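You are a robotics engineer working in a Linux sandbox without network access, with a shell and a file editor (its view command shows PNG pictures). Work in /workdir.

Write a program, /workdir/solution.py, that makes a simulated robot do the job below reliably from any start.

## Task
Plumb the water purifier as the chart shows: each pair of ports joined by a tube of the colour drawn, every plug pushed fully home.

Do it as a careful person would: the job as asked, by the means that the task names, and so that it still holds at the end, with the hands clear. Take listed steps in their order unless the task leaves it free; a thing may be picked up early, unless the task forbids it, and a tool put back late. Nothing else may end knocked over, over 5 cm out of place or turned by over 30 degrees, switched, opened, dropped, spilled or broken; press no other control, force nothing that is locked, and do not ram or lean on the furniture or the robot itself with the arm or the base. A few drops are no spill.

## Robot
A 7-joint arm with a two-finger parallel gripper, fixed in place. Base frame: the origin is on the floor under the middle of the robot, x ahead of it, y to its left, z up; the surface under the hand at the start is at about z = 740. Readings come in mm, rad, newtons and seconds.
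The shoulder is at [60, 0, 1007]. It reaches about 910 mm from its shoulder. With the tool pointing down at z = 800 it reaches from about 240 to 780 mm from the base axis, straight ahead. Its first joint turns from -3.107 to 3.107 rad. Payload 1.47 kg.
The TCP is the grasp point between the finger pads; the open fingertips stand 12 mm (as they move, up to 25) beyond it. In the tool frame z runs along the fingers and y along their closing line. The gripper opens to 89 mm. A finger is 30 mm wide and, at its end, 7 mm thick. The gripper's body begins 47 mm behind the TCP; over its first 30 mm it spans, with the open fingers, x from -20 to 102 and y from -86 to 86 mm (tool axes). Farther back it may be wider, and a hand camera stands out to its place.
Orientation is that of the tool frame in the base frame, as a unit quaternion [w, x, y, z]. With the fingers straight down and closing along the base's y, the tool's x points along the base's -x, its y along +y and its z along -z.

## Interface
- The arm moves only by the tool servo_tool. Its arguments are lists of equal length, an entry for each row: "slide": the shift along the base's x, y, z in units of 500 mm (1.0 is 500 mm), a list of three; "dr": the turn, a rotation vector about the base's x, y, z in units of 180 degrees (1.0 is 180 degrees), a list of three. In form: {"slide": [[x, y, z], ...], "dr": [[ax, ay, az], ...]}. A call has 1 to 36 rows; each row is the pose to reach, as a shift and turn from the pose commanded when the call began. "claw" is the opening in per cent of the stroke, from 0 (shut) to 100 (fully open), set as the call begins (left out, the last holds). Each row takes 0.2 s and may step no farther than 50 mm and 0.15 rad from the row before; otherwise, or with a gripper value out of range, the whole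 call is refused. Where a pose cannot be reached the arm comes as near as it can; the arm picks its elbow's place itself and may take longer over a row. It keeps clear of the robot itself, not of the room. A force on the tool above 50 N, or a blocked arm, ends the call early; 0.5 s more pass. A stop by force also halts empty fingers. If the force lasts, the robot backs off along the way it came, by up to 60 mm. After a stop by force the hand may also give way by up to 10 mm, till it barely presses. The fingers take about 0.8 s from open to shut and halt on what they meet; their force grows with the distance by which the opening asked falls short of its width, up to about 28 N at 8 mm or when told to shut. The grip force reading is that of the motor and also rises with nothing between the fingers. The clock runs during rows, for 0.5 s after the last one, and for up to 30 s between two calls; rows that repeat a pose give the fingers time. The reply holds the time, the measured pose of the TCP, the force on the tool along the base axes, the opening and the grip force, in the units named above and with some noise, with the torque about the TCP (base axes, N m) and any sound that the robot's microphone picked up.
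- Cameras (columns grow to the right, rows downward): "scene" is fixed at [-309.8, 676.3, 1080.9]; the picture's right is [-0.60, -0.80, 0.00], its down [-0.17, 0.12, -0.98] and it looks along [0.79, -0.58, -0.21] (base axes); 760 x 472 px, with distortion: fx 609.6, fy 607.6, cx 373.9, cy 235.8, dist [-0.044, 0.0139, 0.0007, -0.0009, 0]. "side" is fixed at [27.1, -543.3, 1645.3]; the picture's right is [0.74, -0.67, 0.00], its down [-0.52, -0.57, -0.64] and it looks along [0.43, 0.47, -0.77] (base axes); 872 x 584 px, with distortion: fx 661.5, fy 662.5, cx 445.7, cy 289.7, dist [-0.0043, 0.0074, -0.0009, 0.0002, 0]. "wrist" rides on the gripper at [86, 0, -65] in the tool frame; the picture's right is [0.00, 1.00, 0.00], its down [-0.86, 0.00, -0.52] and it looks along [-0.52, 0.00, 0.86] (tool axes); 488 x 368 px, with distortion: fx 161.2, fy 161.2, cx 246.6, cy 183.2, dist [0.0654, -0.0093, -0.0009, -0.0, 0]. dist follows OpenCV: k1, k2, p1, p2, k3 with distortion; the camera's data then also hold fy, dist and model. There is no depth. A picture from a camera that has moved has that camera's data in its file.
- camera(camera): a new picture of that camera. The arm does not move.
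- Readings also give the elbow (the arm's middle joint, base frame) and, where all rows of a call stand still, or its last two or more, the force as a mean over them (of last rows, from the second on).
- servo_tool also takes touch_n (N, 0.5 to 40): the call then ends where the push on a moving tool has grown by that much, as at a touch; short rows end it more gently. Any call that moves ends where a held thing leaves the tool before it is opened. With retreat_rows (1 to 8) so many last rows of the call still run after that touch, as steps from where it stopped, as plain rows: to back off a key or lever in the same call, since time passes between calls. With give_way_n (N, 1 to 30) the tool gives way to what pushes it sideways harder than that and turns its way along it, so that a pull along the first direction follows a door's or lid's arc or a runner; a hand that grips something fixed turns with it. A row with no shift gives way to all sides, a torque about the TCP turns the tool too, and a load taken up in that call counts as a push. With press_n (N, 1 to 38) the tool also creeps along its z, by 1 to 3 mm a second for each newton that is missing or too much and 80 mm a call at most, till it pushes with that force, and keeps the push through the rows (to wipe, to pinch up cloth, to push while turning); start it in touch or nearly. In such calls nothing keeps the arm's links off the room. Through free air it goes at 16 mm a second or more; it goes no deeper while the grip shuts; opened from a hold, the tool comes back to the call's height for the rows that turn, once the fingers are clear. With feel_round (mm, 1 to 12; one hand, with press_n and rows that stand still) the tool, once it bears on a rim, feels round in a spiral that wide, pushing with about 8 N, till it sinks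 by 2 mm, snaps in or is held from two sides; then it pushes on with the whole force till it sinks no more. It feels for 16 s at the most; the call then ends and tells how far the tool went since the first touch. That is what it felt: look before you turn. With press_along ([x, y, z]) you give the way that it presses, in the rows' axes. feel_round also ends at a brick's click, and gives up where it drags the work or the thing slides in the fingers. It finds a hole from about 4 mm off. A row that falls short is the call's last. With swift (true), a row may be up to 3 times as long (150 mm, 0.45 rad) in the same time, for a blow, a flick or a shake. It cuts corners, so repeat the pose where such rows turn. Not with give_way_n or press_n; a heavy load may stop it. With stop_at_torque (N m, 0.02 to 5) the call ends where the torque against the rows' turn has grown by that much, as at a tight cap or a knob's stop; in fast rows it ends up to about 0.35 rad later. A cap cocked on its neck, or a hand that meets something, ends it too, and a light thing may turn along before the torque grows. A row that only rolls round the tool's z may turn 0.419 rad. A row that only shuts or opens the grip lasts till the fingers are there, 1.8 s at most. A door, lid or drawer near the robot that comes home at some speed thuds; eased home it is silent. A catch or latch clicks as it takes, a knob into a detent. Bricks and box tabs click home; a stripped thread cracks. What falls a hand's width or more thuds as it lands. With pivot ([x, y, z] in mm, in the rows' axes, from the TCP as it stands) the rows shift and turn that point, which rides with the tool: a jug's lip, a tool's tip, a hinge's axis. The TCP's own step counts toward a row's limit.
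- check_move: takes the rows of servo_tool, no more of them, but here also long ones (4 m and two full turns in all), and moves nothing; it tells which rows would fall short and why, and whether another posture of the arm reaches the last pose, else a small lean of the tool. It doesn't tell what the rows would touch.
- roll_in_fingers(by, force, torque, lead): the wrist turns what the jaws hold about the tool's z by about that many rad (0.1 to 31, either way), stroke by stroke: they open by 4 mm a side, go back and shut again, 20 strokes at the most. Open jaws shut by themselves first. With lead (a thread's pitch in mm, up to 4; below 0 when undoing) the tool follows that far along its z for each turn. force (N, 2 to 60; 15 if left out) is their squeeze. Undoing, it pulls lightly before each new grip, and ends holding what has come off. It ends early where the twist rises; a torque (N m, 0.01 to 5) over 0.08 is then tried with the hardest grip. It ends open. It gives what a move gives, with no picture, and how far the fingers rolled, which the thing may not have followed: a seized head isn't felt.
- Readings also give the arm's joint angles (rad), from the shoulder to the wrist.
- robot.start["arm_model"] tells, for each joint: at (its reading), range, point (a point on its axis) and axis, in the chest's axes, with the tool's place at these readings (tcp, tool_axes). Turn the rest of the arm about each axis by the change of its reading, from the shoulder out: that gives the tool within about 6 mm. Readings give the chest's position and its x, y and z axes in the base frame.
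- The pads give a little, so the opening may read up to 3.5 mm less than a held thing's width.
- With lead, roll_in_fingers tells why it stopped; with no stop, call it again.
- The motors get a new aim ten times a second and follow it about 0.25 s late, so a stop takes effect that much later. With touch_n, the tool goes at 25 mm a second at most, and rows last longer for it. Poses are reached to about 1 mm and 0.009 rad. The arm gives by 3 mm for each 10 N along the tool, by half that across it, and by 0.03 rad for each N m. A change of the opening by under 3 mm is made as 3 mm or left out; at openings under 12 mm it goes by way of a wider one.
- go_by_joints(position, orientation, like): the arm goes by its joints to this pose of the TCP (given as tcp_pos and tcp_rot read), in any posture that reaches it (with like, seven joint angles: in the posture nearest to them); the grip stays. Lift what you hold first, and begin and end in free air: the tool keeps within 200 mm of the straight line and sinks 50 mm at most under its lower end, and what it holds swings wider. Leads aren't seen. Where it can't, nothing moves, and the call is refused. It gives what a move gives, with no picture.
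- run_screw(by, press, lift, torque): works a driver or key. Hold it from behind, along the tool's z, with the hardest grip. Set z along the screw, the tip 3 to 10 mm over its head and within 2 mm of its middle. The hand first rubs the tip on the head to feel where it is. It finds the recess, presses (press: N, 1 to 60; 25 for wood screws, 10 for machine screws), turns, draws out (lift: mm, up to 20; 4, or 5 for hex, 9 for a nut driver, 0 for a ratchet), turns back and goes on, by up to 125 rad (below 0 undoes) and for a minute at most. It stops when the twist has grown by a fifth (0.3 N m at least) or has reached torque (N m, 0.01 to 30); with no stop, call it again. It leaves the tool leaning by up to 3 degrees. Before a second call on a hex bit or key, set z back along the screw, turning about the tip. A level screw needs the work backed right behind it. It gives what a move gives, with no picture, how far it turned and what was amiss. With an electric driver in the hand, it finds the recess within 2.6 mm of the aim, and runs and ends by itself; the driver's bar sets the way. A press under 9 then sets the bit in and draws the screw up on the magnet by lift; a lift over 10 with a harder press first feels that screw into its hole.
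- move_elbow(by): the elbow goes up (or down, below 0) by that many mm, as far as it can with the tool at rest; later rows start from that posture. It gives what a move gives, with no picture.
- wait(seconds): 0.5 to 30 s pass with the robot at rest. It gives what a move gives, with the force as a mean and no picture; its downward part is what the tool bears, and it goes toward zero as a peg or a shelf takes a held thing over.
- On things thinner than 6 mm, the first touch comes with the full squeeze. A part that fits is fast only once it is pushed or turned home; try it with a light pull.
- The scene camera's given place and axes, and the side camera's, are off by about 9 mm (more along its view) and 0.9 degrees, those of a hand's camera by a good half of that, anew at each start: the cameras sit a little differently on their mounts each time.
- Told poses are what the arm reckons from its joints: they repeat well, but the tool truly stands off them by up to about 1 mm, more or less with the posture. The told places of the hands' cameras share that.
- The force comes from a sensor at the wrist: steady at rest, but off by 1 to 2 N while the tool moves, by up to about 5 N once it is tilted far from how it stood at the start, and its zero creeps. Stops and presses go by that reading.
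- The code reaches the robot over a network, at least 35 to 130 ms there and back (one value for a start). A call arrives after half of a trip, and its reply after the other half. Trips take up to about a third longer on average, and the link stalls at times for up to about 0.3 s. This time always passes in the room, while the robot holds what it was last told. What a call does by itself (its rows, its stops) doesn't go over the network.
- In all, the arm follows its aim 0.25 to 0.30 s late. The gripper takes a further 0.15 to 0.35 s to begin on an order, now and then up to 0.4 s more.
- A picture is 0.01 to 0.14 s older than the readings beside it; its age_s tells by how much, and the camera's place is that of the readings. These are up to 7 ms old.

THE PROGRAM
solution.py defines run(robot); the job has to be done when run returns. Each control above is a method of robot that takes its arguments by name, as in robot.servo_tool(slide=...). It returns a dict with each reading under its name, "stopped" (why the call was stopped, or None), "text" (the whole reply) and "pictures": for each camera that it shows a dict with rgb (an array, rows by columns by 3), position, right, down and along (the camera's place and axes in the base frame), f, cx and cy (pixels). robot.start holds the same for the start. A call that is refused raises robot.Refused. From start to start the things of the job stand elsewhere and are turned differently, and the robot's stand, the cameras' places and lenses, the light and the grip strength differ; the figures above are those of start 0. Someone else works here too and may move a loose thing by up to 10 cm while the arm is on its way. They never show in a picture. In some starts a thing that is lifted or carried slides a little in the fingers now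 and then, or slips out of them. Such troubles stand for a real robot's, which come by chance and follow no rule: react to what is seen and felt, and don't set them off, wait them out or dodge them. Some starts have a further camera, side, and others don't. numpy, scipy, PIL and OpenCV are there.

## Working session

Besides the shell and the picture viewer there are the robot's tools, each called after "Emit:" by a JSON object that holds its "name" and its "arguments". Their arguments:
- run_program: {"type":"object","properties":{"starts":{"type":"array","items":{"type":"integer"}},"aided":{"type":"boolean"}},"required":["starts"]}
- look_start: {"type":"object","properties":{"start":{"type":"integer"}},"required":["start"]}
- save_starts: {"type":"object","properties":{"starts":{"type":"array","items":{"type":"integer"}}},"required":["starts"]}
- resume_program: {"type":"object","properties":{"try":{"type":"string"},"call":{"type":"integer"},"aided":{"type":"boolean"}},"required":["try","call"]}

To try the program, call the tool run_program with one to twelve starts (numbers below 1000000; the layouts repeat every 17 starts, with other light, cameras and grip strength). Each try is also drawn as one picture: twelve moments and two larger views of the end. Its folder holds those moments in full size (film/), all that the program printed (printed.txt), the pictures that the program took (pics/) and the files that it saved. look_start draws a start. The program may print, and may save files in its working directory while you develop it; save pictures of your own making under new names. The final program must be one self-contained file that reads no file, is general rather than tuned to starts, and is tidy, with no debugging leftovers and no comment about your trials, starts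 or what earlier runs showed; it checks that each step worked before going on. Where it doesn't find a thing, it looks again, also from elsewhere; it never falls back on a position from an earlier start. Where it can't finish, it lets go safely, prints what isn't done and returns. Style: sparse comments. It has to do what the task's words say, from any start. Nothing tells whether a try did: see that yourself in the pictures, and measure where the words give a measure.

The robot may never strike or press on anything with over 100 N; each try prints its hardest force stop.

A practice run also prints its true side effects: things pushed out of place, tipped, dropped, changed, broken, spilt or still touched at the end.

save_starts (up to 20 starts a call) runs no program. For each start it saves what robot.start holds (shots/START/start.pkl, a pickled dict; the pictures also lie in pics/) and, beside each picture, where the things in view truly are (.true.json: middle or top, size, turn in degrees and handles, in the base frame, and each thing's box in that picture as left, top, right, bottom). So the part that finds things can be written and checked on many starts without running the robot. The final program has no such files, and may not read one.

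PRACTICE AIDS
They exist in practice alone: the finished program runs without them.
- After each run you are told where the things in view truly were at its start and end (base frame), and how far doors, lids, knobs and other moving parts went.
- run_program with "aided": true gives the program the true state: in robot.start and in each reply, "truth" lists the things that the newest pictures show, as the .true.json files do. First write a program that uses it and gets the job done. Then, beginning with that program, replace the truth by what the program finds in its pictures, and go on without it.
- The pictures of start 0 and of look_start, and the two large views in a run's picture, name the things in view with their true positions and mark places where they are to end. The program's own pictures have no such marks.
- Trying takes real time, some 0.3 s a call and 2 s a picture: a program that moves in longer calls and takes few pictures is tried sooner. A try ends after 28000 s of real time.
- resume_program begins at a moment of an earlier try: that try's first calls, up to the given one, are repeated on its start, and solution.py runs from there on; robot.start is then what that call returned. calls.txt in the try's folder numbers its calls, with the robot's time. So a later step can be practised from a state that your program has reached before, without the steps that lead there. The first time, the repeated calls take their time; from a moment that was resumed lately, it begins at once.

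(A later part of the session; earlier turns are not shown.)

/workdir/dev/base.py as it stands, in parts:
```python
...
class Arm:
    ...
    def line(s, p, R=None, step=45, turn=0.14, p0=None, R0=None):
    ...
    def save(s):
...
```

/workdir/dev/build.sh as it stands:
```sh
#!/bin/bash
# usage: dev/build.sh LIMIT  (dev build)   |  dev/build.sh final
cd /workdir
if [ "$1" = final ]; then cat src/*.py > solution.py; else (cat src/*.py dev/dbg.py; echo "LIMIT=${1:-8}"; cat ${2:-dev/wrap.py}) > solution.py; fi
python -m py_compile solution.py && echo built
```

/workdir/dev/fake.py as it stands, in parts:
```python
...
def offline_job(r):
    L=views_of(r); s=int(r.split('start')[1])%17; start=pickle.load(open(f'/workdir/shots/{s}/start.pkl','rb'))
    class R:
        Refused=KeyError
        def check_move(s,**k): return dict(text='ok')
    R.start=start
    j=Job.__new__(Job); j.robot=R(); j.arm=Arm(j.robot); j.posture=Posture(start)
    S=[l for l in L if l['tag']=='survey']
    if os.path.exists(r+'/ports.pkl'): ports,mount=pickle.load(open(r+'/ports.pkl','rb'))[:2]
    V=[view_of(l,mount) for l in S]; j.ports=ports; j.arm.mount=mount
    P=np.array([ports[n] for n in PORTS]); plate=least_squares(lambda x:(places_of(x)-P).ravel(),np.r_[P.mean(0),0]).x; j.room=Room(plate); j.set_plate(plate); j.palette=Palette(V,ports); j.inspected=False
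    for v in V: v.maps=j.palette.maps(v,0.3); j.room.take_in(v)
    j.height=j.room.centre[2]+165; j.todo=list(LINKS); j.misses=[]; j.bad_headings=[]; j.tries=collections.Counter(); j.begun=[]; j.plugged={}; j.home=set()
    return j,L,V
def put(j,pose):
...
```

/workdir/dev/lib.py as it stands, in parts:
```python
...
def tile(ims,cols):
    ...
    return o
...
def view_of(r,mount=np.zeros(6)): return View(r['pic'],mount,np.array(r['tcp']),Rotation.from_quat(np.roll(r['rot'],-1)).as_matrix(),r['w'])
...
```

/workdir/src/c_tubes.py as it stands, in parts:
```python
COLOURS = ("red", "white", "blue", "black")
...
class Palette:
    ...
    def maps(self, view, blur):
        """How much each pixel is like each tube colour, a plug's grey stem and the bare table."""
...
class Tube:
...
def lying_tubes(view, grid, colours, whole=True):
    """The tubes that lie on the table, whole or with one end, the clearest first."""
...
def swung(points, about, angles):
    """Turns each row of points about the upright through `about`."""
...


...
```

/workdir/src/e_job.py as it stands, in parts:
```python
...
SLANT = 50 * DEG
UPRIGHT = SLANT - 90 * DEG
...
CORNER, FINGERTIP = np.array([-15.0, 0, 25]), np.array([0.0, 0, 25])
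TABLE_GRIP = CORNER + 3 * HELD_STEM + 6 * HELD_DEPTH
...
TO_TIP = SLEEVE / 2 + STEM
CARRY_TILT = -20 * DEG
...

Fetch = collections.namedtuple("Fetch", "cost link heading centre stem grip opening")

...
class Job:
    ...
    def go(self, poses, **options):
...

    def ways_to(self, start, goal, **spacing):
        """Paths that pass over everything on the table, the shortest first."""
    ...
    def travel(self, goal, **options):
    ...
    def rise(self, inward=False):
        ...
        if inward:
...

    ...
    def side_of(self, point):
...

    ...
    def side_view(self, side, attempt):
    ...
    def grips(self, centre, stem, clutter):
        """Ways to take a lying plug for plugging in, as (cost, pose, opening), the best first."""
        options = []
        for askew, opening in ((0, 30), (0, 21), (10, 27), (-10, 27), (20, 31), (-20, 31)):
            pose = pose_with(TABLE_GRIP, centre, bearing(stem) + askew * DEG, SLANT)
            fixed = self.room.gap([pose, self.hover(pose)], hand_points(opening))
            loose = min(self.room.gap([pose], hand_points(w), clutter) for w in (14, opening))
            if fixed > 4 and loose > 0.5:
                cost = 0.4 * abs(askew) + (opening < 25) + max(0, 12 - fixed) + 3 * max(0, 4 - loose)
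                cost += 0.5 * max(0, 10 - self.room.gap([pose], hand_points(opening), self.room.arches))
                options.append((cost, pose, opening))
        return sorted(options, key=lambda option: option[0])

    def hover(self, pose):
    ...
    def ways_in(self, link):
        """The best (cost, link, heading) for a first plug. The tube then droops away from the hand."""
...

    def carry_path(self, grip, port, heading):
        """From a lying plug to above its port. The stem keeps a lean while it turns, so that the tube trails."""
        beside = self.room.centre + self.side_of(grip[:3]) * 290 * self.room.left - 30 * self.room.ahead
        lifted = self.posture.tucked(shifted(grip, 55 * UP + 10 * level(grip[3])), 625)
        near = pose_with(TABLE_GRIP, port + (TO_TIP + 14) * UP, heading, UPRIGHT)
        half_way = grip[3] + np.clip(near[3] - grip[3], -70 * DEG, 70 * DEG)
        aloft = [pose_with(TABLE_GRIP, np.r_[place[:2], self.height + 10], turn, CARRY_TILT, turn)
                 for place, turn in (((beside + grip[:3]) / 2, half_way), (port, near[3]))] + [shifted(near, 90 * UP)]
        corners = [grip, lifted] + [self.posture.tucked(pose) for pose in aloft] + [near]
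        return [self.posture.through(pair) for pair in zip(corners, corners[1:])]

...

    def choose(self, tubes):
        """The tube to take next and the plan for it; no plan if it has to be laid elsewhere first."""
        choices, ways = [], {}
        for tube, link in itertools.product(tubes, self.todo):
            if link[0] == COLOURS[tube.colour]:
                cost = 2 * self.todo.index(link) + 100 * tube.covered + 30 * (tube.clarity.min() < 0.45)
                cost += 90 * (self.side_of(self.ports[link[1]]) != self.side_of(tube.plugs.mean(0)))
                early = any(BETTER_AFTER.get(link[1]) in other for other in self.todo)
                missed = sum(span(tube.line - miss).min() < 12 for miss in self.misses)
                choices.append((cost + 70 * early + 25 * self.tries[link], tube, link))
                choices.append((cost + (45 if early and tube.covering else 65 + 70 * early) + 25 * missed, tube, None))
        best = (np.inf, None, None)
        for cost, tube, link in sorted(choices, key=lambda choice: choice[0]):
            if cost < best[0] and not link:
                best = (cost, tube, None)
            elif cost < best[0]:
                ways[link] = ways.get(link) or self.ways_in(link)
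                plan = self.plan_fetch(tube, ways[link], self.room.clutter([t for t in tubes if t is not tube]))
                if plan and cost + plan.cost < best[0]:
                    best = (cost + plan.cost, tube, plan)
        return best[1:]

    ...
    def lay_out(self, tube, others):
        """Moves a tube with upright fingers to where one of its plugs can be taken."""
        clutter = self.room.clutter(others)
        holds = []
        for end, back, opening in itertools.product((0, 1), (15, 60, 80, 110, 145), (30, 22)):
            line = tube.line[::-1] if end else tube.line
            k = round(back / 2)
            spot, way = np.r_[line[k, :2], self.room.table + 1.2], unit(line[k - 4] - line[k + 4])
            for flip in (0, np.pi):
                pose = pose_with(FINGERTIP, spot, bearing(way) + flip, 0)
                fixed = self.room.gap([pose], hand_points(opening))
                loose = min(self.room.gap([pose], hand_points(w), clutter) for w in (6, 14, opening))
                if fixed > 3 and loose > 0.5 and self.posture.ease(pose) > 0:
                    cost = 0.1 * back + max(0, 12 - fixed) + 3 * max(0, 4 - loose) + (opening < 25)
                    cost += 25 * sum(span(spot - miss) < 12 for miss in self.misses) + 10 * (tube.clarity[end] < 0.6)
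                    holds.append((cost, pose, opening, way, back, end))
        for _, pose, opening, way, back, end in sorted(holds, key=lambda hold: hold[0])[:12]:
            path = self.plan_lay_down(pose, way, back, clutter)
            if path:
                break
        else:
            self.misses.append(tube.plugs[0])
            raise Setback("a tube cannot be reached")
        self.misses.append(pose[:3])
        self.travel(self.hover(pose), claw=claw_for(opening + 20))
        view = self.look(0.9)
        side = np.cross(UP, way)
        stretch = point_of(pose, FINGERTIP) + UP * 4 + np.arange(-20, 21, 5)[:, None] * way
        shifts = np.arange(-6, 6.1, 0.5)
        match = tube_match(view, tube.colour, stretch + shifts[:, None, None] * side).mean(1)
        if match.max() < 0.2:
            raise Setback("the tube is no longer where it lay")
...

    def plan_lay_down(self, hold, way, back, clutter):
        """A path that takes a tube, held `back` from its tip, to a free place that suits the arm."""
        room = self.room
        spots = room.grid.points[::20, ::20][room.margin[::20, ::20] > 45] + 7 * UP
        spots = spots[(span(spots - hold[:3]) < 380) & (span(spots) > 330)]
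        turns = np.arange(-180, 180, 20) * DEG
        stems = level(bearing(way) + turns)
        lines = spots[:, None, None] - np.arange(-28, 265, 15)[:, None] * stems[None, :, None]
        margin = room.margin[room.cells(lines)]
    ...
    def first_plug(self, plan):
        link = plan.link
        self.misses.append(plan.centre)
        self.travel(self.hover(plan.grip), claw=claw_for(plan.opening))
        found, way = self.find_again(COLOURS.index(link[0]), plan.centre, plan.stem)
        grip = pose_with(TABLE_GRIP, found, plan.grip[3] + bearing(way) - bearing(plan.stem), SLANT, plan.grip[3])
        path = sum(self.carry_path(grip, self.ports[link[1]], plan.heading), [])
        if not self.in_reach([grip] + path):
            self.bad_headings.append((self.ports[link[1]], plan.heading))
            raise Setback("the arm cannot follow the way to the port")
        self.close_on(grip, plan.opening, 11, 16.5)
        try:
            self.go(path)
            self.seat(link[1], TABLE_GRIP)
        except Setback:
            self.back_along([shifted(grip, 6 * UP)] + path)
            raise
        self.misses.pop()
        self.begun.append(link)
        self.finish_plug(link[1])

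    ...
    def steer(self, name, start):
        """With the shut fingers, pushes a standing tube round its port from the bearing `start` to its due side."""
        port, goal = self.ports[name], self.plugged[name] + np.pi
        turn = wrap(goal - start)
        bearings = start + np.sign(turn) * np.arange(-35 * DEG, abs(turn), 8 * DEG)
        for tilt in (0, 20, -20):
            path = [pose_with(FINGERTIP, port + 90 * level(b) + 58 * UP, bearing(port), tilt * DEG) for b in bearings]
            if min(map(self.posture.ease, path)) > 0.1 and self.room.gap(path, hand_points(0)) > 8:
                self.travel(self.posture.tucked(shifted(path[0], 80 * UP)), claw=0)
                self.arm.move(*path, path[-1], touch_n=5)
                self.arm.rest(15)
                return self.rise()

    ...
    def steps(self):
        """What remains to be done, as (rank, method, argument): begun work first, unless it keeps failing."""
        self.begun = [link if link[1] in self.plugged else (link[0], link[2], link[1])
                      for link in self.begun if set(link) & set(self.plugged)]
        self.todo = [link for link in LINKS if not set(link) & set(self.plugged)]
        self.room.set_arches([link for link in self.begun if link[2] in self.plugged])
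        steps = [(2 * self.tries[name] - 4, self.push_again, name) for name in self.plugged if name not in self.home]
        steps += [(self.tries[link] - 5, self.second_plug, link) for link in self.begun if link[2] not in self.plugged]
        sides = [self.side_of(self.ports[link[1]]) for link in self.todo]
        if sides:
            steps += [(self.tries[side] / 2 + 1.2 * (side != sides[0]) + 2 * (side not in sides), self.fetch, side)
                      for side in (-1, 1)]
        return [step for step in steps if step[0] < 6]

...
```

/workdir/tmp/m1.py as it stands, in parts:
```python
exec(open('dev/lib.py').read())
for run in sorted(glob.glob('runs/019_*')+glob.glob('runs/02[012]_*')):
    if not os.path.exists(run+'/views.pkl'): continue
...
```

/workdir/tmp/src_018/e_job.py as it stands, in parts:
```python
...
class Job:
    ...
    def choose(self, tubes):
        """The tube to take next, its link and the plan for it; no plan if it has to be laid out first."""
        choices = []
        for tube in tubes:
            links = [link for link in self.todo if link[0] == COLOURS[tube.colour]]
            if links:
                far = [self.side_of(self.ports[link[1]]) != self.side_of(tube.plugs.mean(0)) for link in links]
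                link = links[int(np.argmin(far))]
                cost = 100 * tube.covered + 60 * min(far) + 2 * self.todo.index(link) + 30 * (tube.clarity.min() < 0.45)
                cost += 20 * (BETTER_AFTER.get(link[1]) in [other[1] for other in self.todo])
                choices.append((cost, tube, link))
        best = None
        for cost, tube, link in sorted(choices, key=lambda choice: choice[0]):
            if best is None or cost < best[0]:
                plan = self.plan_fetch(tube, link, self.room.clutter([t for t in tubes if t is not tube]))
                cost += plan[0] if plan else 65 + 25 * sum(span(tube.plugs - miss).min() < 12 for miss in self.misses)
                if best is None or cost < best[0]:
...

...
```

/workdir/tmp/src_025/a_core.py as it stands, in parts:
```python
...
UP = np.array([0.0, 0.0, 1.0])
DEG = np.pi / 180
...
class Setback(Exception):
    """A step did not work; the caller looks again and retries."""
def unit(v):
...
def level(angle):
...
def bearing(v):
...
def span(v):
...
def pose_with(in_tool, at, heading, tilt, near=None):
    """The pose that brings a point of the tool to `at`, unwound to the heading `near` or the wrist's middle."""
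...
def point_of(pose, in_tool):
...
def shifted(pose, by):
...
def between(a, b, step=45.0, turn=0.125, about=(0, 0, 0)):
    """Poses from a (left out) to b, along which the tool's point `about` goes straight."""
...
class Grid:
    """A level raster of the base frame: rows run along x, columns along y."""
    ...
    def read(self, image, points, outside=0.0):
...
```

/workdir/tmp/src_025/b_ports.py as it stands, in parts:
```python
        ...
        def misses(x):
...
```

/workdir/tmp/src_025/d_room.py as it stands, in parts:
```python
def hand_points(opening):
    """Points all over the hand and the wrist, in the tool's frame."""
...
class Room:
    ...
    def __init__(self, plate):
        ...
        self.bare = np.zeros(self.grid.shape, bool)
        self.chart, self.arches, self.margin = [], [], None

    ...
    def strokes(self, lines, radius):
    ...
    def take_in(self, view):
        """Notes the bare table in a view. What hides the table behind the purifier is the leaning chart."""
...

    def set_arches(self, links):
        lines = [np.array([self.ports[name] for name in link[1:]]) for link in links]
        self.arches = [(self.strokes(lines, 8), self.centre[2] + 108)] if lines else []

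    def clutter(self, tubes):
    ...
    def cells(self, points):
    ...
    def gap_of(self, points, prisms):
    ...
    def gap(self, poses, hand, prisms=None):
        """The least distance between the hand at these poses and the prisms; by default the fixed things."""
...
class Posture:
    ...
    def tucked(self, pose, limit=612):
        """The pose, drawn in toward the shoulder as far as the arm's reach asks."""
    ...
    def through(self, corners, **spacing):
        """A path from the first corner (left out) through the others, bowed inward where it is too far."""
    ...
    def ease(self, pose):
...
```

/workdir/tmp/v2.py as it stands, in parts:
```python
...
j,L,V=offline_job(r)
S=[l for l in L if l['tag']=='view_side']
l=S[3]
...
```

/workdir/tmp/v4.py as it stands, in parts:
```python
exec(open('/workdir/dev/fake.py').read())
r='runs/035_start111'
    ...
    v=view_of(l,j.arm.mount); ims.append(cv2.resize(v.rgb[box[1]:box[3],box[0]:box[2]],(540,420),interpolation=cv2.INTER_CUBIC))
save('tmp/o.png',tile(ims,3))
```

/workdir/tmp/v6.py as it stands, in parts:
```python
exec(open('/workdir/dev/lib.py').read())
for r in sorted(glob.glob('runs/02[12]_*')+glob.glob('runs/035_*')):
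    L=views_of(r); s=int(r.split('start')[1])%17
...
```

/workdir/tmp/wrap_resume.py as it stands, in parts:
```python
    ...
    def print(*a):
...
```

```bash
cd /workdir && cp -r src tmp/src_035 && python - <<'E'
import re
p='src/e_job.py'; s=open(p).read()
old=s[s.index("    def carry_path(self, grip, port, heading):"):s.index("    def choose(self, tubes):")]
new='''    def carry_path(self, grip, port, heading, swing):
        """From a lying plug to above its port. The stem keeps a lean while it turns, so that the tube trails."""
        early, ahead, out = swing
        beside = self.room.centre + self.side_of(grip[:3]) * 290 * self.room.left - 30 * self.room.ahead
        beside = (beside + grip[:3]) / 2 + ahead * self.room.ahead + self.side_of(grip[:3]) * out * self.room.left
        lifted = self.posture.tucked(shifted(grip, 55 * UP + 10 * level(grip[3])), 625)
        near = pose_with(TABLE_GRIP, port + (TO_TIP + 14) * UP, heading, UPRIGHT)
        raised = grip[3] + np.clip(near[3] - grip[3], -70 * DEG, 70 * DEG) * early
        turned = near[3] + np.clip(raised - near[3], -70 * DEG, 70 * DEG)
        aloft = [pose_with(TABLE_GRIP, np.r_[place[:2], self.height + 10], turn, CARRY_TILT, turn)
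                 for place, turn in ((beside, raised), (beside, turned), (port, near[3]))] + [shifted(near, 90 * UP)]
        corners = [grip, lifted] + [self.posture.tucked(pose) for pose in aloft] + [near]
        return [self.posture.through(pair) for pair in zip(corners, corners[1:])]

    def snagging(self, poses):
        """What it costs that the tube, which hangs until its plug is raised, sweeps near other things."""
        points = []
        for pose in poses:
            slope = 0.65 * (SLANT - pose[4]) - 50 * DEG
            for heading in (pose[3], (pose[3] + poses[0][3]) / 2):
                way = UP * np.sin(slope) - level(heading) * np.cos(slope)
                points.append(point_of(pose, TABLE_GRIP) + np.arange(60, 230, 20)[:, None] * way)
        return sum(weight * max(0, 30 - self.room.gap_of(np.array(points), prisms))
                   for weight, prisms in ((2.5, self.room.arches), (0.4, self.room.board)))

    def plan_fetch(self, tube, ways_in, clutter):
        options = []
        for centre, stem, clarity in zip(tube.plugs, tube.stems, tube.clarity):
            doubt = 25 * sum(span(centre - miss) < 12 for miss in self.misses) + 20 * max(0, 1 - clarity)
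            for (cost, pose, opening), (extra, link, heading) in itertools.product(self.grips(centre, stem, clutter), ways_in):
                turn = abs(pose_with(TABLE_GRIP, self.ports[link[1]], heading, UPRIGHT)[3] - pose[3])
                cost += doubt + extra - ways_in[0][0] + 12 * max(0, turn - 2.5)
                if clarity > 0.6 and cost < 60:
                    options += [Fetch(cost + 3 * (1 - swing[0]) + np.hypot(*swing[1:]) / 30, link, heading, centre, stem,
                                      pose, opening, swing) for swing in SWINGS]
        best, hopeless = None, set()
        for plan in sorted(options, key=lambda option: option.cost):
            if best and plan.cost > best.cost:
                break
            legs = self.carry_path(plan.grip, self.ports[plan.link[1]], plan.heading, plan.swing)
            cost = plan.cost + self.snagging(legs[0] + legs[1])
            if cost > (best.cost if best else 70) or self.room.gap(sum(legs[:4], []), hand_points(14)) < 4:
                continue
            for way in self.ways_to(self.arm.pose, self.hover(plan.grip), step=70, turn=0.22):
                slack = self.slack(way + between(way[-1], plan.grip) + sum(legs, []))
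                if slack > 0:
                    cost += 40 * max(0, 0.25 - slack)
                    best = best if best and best.cost < cost else plan._replace(cost=cost)
                    break
        return best

'''.replace("best, hopeless = None, set()","best = None")
s=s.replace(old,new)
s=s.replace('''Fetch = collections.namedtuple("Fetch", "cost link heading centre stem grip opening")''','''# Ways to raise a plug from the table: whether it turns at once, and how far ahead and outward it moves.
SWINGS = list(itertools.product((1, 0), (0, -90, 90), (0, 70, 140)))

Fetch = collections.namedtuple("Fetch", "cost link heading centre stem grip opening swing")''')
s=s.replace("path = sum(self.carry_path(grip, self.ports[link[1]], plan.heading), [])","path = sum(self.carry_path(grip, self.ports[link[1]], plan.heading, plan.swing), [])")
s=s.replace("fixed = self.room.gap([pose, self.hover(pose)], hand_points(opening))","fixed = self.room.gap([pose, self.hover(pose)], hand_points(opening), self.room.solid)")
s=s.replace("                fixed = self.room.gap([pose], hand_points(opening))\n","                fixed = self.room.gap([pose], hand_points(opening), self.room.solid)\n")
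s=s.replace("if fixed > 3 and loose > 0.5 and self.posture.ease(pose) > 0:","if fixed > 5 and loose > 0.5 and self.posture.ease(pose) > 0:")
s=s.replace('''            self.misses.append(tube.plugs[0])
            raise Setback("a tube cannot be reached")
''','''            return self.draw_clear(tube, clutter)
''')
s=s.replace('''    def plan_lay_down(self''','''    def draw_clear(self, tube, clutter):
        """Draws a tube that cannot be gripped into the open, with a corner of the shut fingers."""
        room, options = self.room, []
        for k, side, tilt in itertools.product((73, 55, 91, 37, 109), (1, -1), (45, 30, 15, -15, -30)):
            away = side * np.cross(UP, unit(tube.line[k + 4] - tube.line[k - 4]))
            spot = np.r_[tube.line[k, :2], room.table + 2.5] - (8 + abs(tilt) / 8) * away
            hook = pose_with(CORNER * [np.sign(tilt), 1, 1], spot, bearing(-np.sign(tilt) * away), tilt * DEG)
            path = between(shifted(hook, 70 * UP), hook, step=15) + between(hook, shifted(hook, 80 * away), step=10)
            before, after = (room.margin[room.cells(tube.line + by * away)].min() for by in (0, 70))
            if (after > min(before, 45) and self.posture.ease(hook) > 0.1 and self.posture.ease(path[-1]) > 0.1
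                    and room.gap(path, hand_points(0), room.solid) > 4 and room.gap([hook], hand_points(0), clutter) > 0.5):
                cost = 0.2 * abs(k - 73) + 0.1 * abs(tilt - 30) - 0.3 * min(after, 80) + 0.05 * abs(span(path[-1]) - 520)
                cost += max(0, 15 - room.gap(path, hand_points(0), room.arches))
                options.append((cost + 25 * sum(span(hook[:3] - miss) < 12 for miss in self.misses), hook, path))
        if not options:
            self.misses.append(tube.plugs[0])
            raise Setback("a tube cannot be reached")
        _, hook, path = min(options, key=lambda option: option[0])
        self.misses.append(hook[:3])
        self.travel(path[0], claw=0)
        self.go(path[1:], touch_n=6)
        self.rise()

    def plan_lay_down(self''')
old=s[s.index("        bearings = start + np.sign(turn)"):s.index("                self.travel(self.posture.tucked(shifted(path[0], 80 * UP)), claw=0)")]
new='''        for radius, tilt in itertools.product((90, 65, 45), (0, 20, -20)):
            bearings = start + np.sign(turn) * np.arange(-52 / radius, abs(turn), 8 * DEG)
            path = [pose_with(FINGERTIP, port + radius * level(b) + 58 * UP, bearing(port), tilt * DEG) for b in bearings]
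            if (min(map(self.posture.ease, path)) > 0.1 and self.room.gap(path, hand_points(0)) > 8
                    and self.room.gap(path, hand_points(0), self.room.arches) > 1):
'''
s=s.replace(old,new)
s=s.replace("self.room.set_arches([link for link in self.begun if link[2] in self.plugged])","self.room.set_tubes(self.plugged, [link for link in self.begun if link[2] in self.plugged])")
open(p,'w').write(s)
p='src/d_room.py'; s=open(p).read()
s=s.replace("self.chart, self.arches, self.margin = [], [], None","self.chart, self.plugs, self.arches, self.margin = [], [], [], None")
s=s.replace('''    def set_arches(self, links):
        lines = [np.array([self.ports[name] for name in link[1:]]) for link in links]
        self.arches = [(self.strokes(lines, 8), self.centre[2] + 108)] if lines else []
''','''    def set_tubes(self, plugged, links):
        dots = [np.array([self.ports[name]] * 2) for name in plugged]
        lines = [np.array([self.ports[name] for name in link[1:]]) for link in links]
        self.plugs = [(self.strokes(dots, 8), self.centre[2] + 25)] if dots else []
        self.arches = [(self.strokes(lines, 8), self.centre[2] + 108)] if lines else []

    @property
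    def solid(self):
        return self.board + self.chart + self.plugs
''')
open(p,'w').write(s)
E
grep -n "set_arches" -r dev tmp/*.py | cut -c1-80; ls -d runs/0{16,17,18,19,20,21,22,24,35}_* | while read r; do [ -f $r/views.pkl ] && echo -n "${r#runs/} "; done; nproc
```

```text
tmp/s1.py:11:        done.append(link); j.room.set_arches(done)
tmp/s2.py:2:j,L,V=offline_job('runs/016_start29'); j.room.set_arches(LINKS[:7]);
tmp/t2.py:16:            j.todo.remove(link); done.append(link); j.room.set_arch
016_start18 016_start20 016_start26 016_start29 016_start31 016_start32 017_start20 017_start29 017_start31 017_start32 019_start37 019_start43 019_start46 020_start34 020_start36 020_start38 020_start39 020_start40 020_start41 020_start42 020_start44 020_start45 020_start47 020_start50 021_start55 021_start56 021_start60 021_start63 022_start53 022_start57 022_start61 022_start62 022_start64 022_start65 022_start66 022_start67 024_start68 024_start69 024_start71 024_start75 024_start76 024_start81 035_start104 035_start106 035_start107 035_start108 035_start111 035_start112 035_start113 035_start114 2
```

```bash
cd /workdir && cat > dev/planall.py <<'E'
# offline: whole-job planning on every layout, optionally with one tube moved.  usage: planall.py SEEDS(comma) [layouts]
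exec(open('/workdir/dev/fake.py').read())
import copy
RUNS={}
for r in sorted(glob.glob('runs/02[012]_*')+glob.glob('runs/035_*')+glob.glob('runs/019_*')):
    if os.path.exists(r+'/views.pkl') and os.path.exists(r+'/ports.pkl'): RUNS[int(r.split('start')[1])%17]=r
class Done(Exception): pass
def moved(t,shift,turn,about):
    f=lambda p: swung(p[None],about,np.array([turn]))[0]+shift
    return Tube(t.colour,f(t.curve),f(t.plugs),swung(t.stems[None],np.zeros(3),np.array([turn]))[0],t.clarity,t.score)
def load(s):
    c=f'tmp/lay_{s}.pkl'; j,L,V=offline_job(RUNS[s]); tubes={}
    old=pickle.load(open(c,'rb')) if os.path.exists(c) else None
    for l in [l for l in L if l['tag'] in('view_side','run')]:
        v=view_of(l,j.arm.mount); side=j.side_of(v.place)
        if side in tubes: continue
        v.maps=j.palette.maps(v,0.3); j.room.take_in(v); spot,_=j.side_view(side,0)
        tubes[side]=old[side] if old else lying_tubes(v,Grid(np.r_[spot[:2],j.room.table+7],330,260,1.5),{0,1,2,3})
    pickle.dump(tubes,open(c,'wb')); return j,tubes
def sim(j,tubes,seed):
    tubes={k:list(v) for k,v in tubes.items()}; out=[]; rng=np.random.default_rng(seed*100+s)
    j.misses=[]; j.tries=collections.Counter(); j.begun=[]; j.plugged={}; j.home=set()
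    for side in tubes if seed else ():
        for _ in range(50):
            i=rng.integers(len(tubes[side])); t=tubes[side][i]
            m=moved(t,rng.uniform(40,100)*level(rng.uniform(0,7)),rng.uniform(-.6,.6),t.plugs.mean(0))
            if j.room.margin[j.room.cells(m.line)].min()>10: tubes[side][i]=m; break
    n=0
    while (steps:=j.steps()) and n<30:
        n+=1; _,method,side=min(steps,key=lambda s:s[0]); j.tries[side]+=1
        put(j,j.side_view(side,0)[1]); T=tubes.get(side,[])
        for t in T: t.covered*= any(span(t.line[:,None]-o.line[None]).min()<3 for o in T if o is not t)
        tube,plan=j.choose(T)
        if plan:
            legs=j.carry_path(plan.grip,j.ports[plan.link[1]],plan.heading,plan.swing); sn=j.snagging(legs[0]+legs[1]); turn=(legs[-1][-1][3]-plan.grip[3])/DEG
            out.append(plan.link[0][:3]+(f'[c{plan.cost:.0f} t{turn:.0f} s{sn:.0f} {plan.swing}]'.replace(' ',',').replace(',,',',') if plan.swing!=(1,0,0) or sn>5 or abs(turn)>150 else ''))
            j.begun.append(plan.link); j.plugged.update({plan.link[1]:0,plan.link[2]:0}); j.home|=set(plan.link[1:]); T.remove(tube); j.tries[side]=0
        elif tube:
            rec={}
            def pld(hold,way,back,cl):
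                p=Job.plan_lay_down(j,hold,way,back,cl); rec.update(hold=hold,path=p); return p
            def travel(goal,**k):
                if k.get('claw')!=0: raise Done
            def go(path,**k): rec.update(draw=path); raise Done
            j.plan_lay_down=pld; j.travel=travel; j.go=go
            try: j.lay_out(tube,[o for o in T if o is not tube])
            except Setback as e: out.append('!'+COLOURS[tube.colour][:3]+str(np.round(tube.plugs[:,:2]).astype(int).tolist()).replace(' ',''))
            except Done:
                if 'draw' in rec: d=rec['draw']; T[T.index(tube)]=moved(tube,np.r_[(d[-1]-d[0])[:2],0]*70/80,0,tube.plugs[0]); out.append('DRAW')
                else: h,p=rec['hold'],rec['path'][-1]; T[T.index(tube)]=moved(tube,np.r_[(p-h)[:2],0],p[3]-h[3],h[:3]); out.append('LAY'+COLOURS[tube.colour][:3])
        else: out.append('-')
    return len(j.todo),out
for s in (map(int,sys.argv[2].split(',')) if len(sys.argv)>2 else range(17)):
    j,tubes=load(s)
    for seed in map(int,sys.argv[1].split(',')):
        t0=time.time(); left,out=sim(j,tubes,seed)
        print(s,seed,{int(k):len(v) for k,v in tubes.items()} if not seed else '','LEFT %d'%left if left else 'ok',' '.join(out[:14]),'%.0fs'%(time.time()-t0),flush=True)
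E
timeout 560 python dev/planall.py 0 2>&1 | tail -20
```

```text
0 0 {-1: 4, 1: 4} ok bla blu LAYwhi bla whi red whi whi blu 9s
Traceback (most recent call last):
  File "/workdir/dev/planall.py", line 54, in <module>
    j,tubes=load(s)
            ~~~~^^^
  File "/workdir/dev/planall.py", line 12, in load
    c=f'tmp/lay_{s}.pkl'; j,L,V=offline_job(RUNS[s]); tubes={}
                                            ~~~~^^^
KeyError: 1
```

```bash
cd /workdir && sed -i "s/if os.path.exists(r+'\/views.pkl') and os.path.exists(r+'\/ports.pkl'): RUNS/if os.path.exists(r+'\/views.pkl') and os.path.exists(r+'\/ports.pkl'): RUNS/; s/sorted(glob.glob('runs\/02\[012\]_\*')+glob.glob('runs\/035_\*')+glob.glob('runs\/019_\*'))/sorted(glob.glob('runs\/02[0124]_*')+glob.glob('runs\/03[5-9]_*')+glob.glob('runs\/01[69]_*'))/" dev/planall.py && (timeout 560 python dev/planall.py 0 1,2,3,4,5,6,7,8 > tmp/a.txt 2>&1 & timeout 560 python dev/planall.py 0 9,10,11,12,13,14,15,16 > tmp/b.txt 2>&1; wait; cat tmp/a.txt tmp/b.txt | cut -c1-200)
```

```text
1 0 {-1: 5, 1: 4} ok LAYblu bla blu bla LAYwhi whi whi blu red whi 13s
2 0 {-1: 4, 1: 4} ok bla bla blu whi whi whi blu red 9s
3 0 {-1: 4, 1: 4} ok bla bla blu whi whi whi[c34,t-280,s0,(1,0,0)] blu red[c39,t-273,s0,(0,0,0)] 15s
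4 0 {-1: 4, 1: 4} ok bla whi bla blu whi blu red whi 11s
5 0 {-1: 4, 1: 4} ok bla bla blu whi red whi whi blu 6s
6 0 {-1: 4, 1: 4} ok bla bla whi DRAW blu whi whi blu red[c48,t-288,s0,(0,0,0)] 8s
7 0 {-1: 4, 1: 4} ok bla bla whi blu whi whi blu red 4s
8 0 {-1: 4, 1: 4} ok bla bla blu whi whi whi blu red 4s
9 0 {-1: 4, 1: 4} ok bla whi bla blu blu whi red whi[c27,t-206,s0,(0,0,140)] 6s
10 0 {-1: 4, 1: 4} ok bla whi bla blu whi whi blu LAYred red 10s
11 0 {-1: 4, 1: 4} ok bla bla whi blu red whi whi blu 3s
12 0 {-1: 4, 1: 4} ok LAYwhi LAYblu blu whi bla bla whi whi blu red[c40,t-276,s0,(0,0,0)] 17s
13 0 {-1: 4, 1: 4} ok bla blu bla whi whi red whi blu 15s
14 0 {-1: 4, 1: 4} ok bla bla blu whi whi blu red whi 5s
15 0 {-1: 4, 1: 4} ok bla bla blu whi red whi whi blu 4s
16 0 {-1: 4, 1: 4} ok bla bla blu whi whi whi blu red 6s
```

```bash
cd /workdir; (timeout 570 python dev/planall.py 1,2,3,4 0,1,2,3,4,5,6,7,8 > tmp/a.txt 2>&1 & timeout 570 python dev/planall.py 1,2,3,4 9,10,11,12,13,14,15,16 > tmp/b.txt 2>&1; wait; cat tmp/a.txt tmp/b.txt | wc -l; cat tmp/a.txt tmp/b.txt | grep -v " ok " | cut -c1-250;  cat tmp/a.txt tmp/b.txt | grep " ok " | grep -E "DRAW|!|,s[1-9][0-9]" | cut -c1-200)
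```

```text
68
2 4  LEFT 1 bla blu[c52,t267,s0,(0,0,0)] bla whi whi red blu !whi[[654,499],[496,671]] !whi[[654,499],[496,671]] !whi[[654,499],[496,671]] !whi[[654,499],[496,671]] !whi[[654,499],[496,671]] !whi[[654,499],[496,671]] !whi[[654,499],[496,671]] 116s
10 3  LEFT 2 bla bla[c22,t237,s0,(1,0,70)] whi blu blu LAYred red !whi[[613,502],[380,528]] !whi[[613,502],[380,528]] !whi[[613,502],[380,528]] !whi[[613,502],[380,528]] !whi[[613,502],[380,528]] !whi[[613,502],[380,528]] !whi[[613,502],[380,528]] 16
14 1  LEFT 2 bla bla blu whi whi red !whi[[722,358],[504,442]] !whi[[722,358],[504,442]] !whi[[722,358],[504,442]] !whi[[722,358],[504,442]] !whi[[722,358],[504,442]] !whi[[722,358],[504,442]] !whi[[722,358],[504,442]] - 10s
2 3  ok bla DRAW bla blu whi blu whi red whi 8s
6 1  ok bla bla whi DRAW blu red whi whi blu 3s
6 2  ok bla whi bla DRAW blu whi blu whi[c40,t-257,s0,(0,0,0)] red 27s
6 3  ok bla whi bla[c20,t219,s1,(0,0,0)] DRAW blu whi whi blu red[c48,t-288,s0,(0,0,0)] 7s
6 4  ok bla bla whi DRAW blu whi whi blu red[c48,t-288,s0,(0,0,0)] 6s
8 2  ok bla !bla[[461,-231],[693,-254]] DRAW bla whi blu whi whi blu red 4s
8 3  ok bla bla blu whi[c29,t257,s1,(0,0,0)] whi blu DRAW red whi 4s
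13 1  ok bla blu bla whi whi red DRAW blu whi 11s
15 2  ok bla bla blu whi blu whi[c30,t-270,s0,(0,0,0)] DRAW red whi 5s
16 1  ok bla whi DRAW bla blu whi red blu[c29,t-229,s0,(0,0,0)] whi 39s
16 2  ok bla whi DRAW bla blu whi whi blu red 5s
16 4  ok bla whi DRAW bla blu whi whi blu red 5s
```

```bash
cd /workdir && python -m py_compile src/e_job.py && grep -c "draw_clear\|snagging" src/e_job.py && cat > tmp/v8.py <<'E'
import sys; sys.argv=['x','0','']
src=open('/workdir/dev/planall.py').read(); exec(src[:src.index('for s in (map')])
ims=[]
for s,seed in ((10,3),(14,1),(2,4)):
    j,tubes=load(s); rng=np.random.default_rng(seed*100+s); tubes={k:list(v) for k,v in tubes.items()}
    for side in tubes:
        for _ in range(50):
            i=rng.integers(len(tubes[side])); t=tubes[side][i]
            m=moved(t,rng.uniform(40,100)*level(rng.uniform(0,7)),rng.uniform(-.6,.6),t.plugs.mean(0))
            if j.room.margin[j.room.cells(m.line)].min()>10: tubes[side][i]=m; break
    im=np.dstack([np.clip(j.room.margin*3,0,200)]*3).astype(np.uint8).copy()
    im[j.room.chart[0][0]<1]=(0,90,0)
    for t in tubes[1]+tubes[-1]:
        c=np.array(j.room.cells(t.line)).T[:,::-1].astype(np.int32); cv2.polylines(im,[c],False,[(255,0,0),(255,255,255),(0,80,255),(0,0,0)][t.colour],3)
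    ims.append(im[::-1,::-1][:,60:560])
save('tmp/o.png',tile(ims,3))
E
python tmp/v8.py
```

```text
4
```

View /workdir/tmp/o.png

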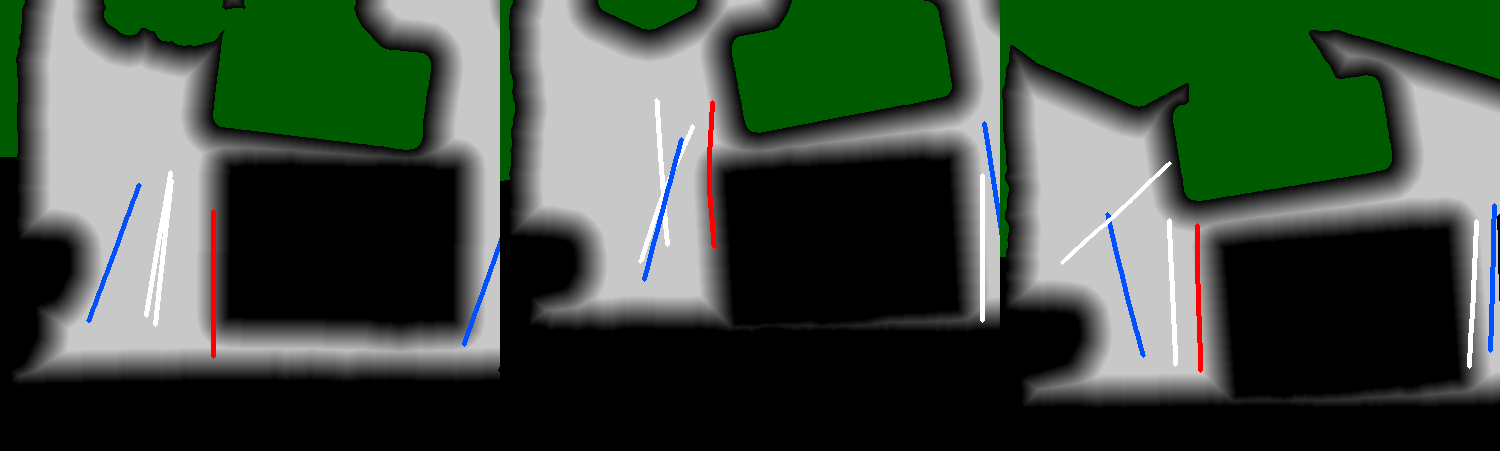

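```bash
cd /workdir && python - <<'E'
p='src/e_job.py'; s=open(p).read()
old=s[s.index("    def draw_clear(self"):s.index("        if not options:\n            self.misses.append(tube.plugs[0])")]
new='''    def draw_clear(self, tube, clutter):
        """Draws a tube that cannot be gripped into the open, with a corner of the shut fingers."""
        room, hand, options = self.room, hand_points(0), []
        for k, side in itertools.product((73, 55, 91, 37, 109), (1, -1)):
            away = side * np.cross(UP, unit(tube.line[k + 4] - tube.line[k - 4]))
            lines = [room.cells(tube.line + by * away) for by in (0, 12, 25, 70)]
            before, after = (room.margin[lines[i]].min() for i in (0, -1))
            apart = np.mean([np.minimum(clutter[0][0][line], 25) for line in lines[1:]]) if clutter else 25
            for tilt, beside in itertools.product((45, 30, 15, -15, -30), (12, 6)) if after > min(before, 25) else ():
                spot = np.r_[tube.line[k, :2], room.table + 2.5] - beside * away
                hook = pose_with(CORNER * [np.sign(tilt), 1, 1], spot, bearing(-np.sign(tilt) * away), tilt * DEG)
                path = between(shifted(hook, 70 * UP), hook, step=15) + between(hook, shifted(hook, 80 * away), step=10)
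                if room.gap(path, hand, room.solid) > 4 and min(self.posture.ease(pose) for pose in (hook, path[-1])) > 0.1:
                    cost = 0.2 * abs(k - 73) + 0.1 * abs(tilt - 40) + 0.05 * abs(span(path[-1]) - 520) - 0.5 * beside
                    cost += max(0, 15 - room.gap(path, hand, room.arches)) - 0.3 * min(after, 80) - 1.5 * apart
                    cost += 15 * (room.gap_of(spot, clutter) < 1) + 25 * sum(span(hook[:3] - miss) < 12 for miss in self.misses)
                    options.append((cost, hook, path))
'''
s=s.replace(old,new); open(p,'w').write(s)
E
(timeout 570 python dev/planall.py 3,4 2,10 > tmp/a.txt 2>&1 & timeout 570 python dev/planall.py 0,1 6,14 > tmp/b.txt 2>&1; wait; cat tmp/a.txt tmp/b.txt | cut -c1-200)
```

```text
2 3  ok bla DRAW bla blu whi whi blu red whi 8s
2 4  LEFT 1 bla blu[c52,t267,s0,(0,0,0)] bla whi whi red blu !whi[[654,499],[496,671]] !whi[[654,499],[496,671]] !whi[[654,499],[496,671]] !whi[[654,499],[496,671]] !whi[[654,499],[496,671]] !whi[[654
10 3  ok bla bla[c22,t237,s0,(1,0,70)] whi blu blu LAYred red DRAW whi whi 10s
10 4  ok bla whi bla blu whi whi blu LAYred red 20s
6 0 {-1: 4, 1: 4} ok bla bla whi DRAW blu whi whi blu red[c48,t-288,s0,(0,0,0)] 6s
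6 1  ok bla bla whi DRAW blu red whi whi blu 3s
14 0 {-1: 4, 1: 4} ok bla bla blu whi whi blu red whi 4s
14 1  ok bla bla blu whi whi red DRAW blu whi 5s
```

```bash
cd /workdir && dev/build.sh 8 && rm -rf tmp/src_036 && cp -r src tmp/src_036
```

```text
built
```

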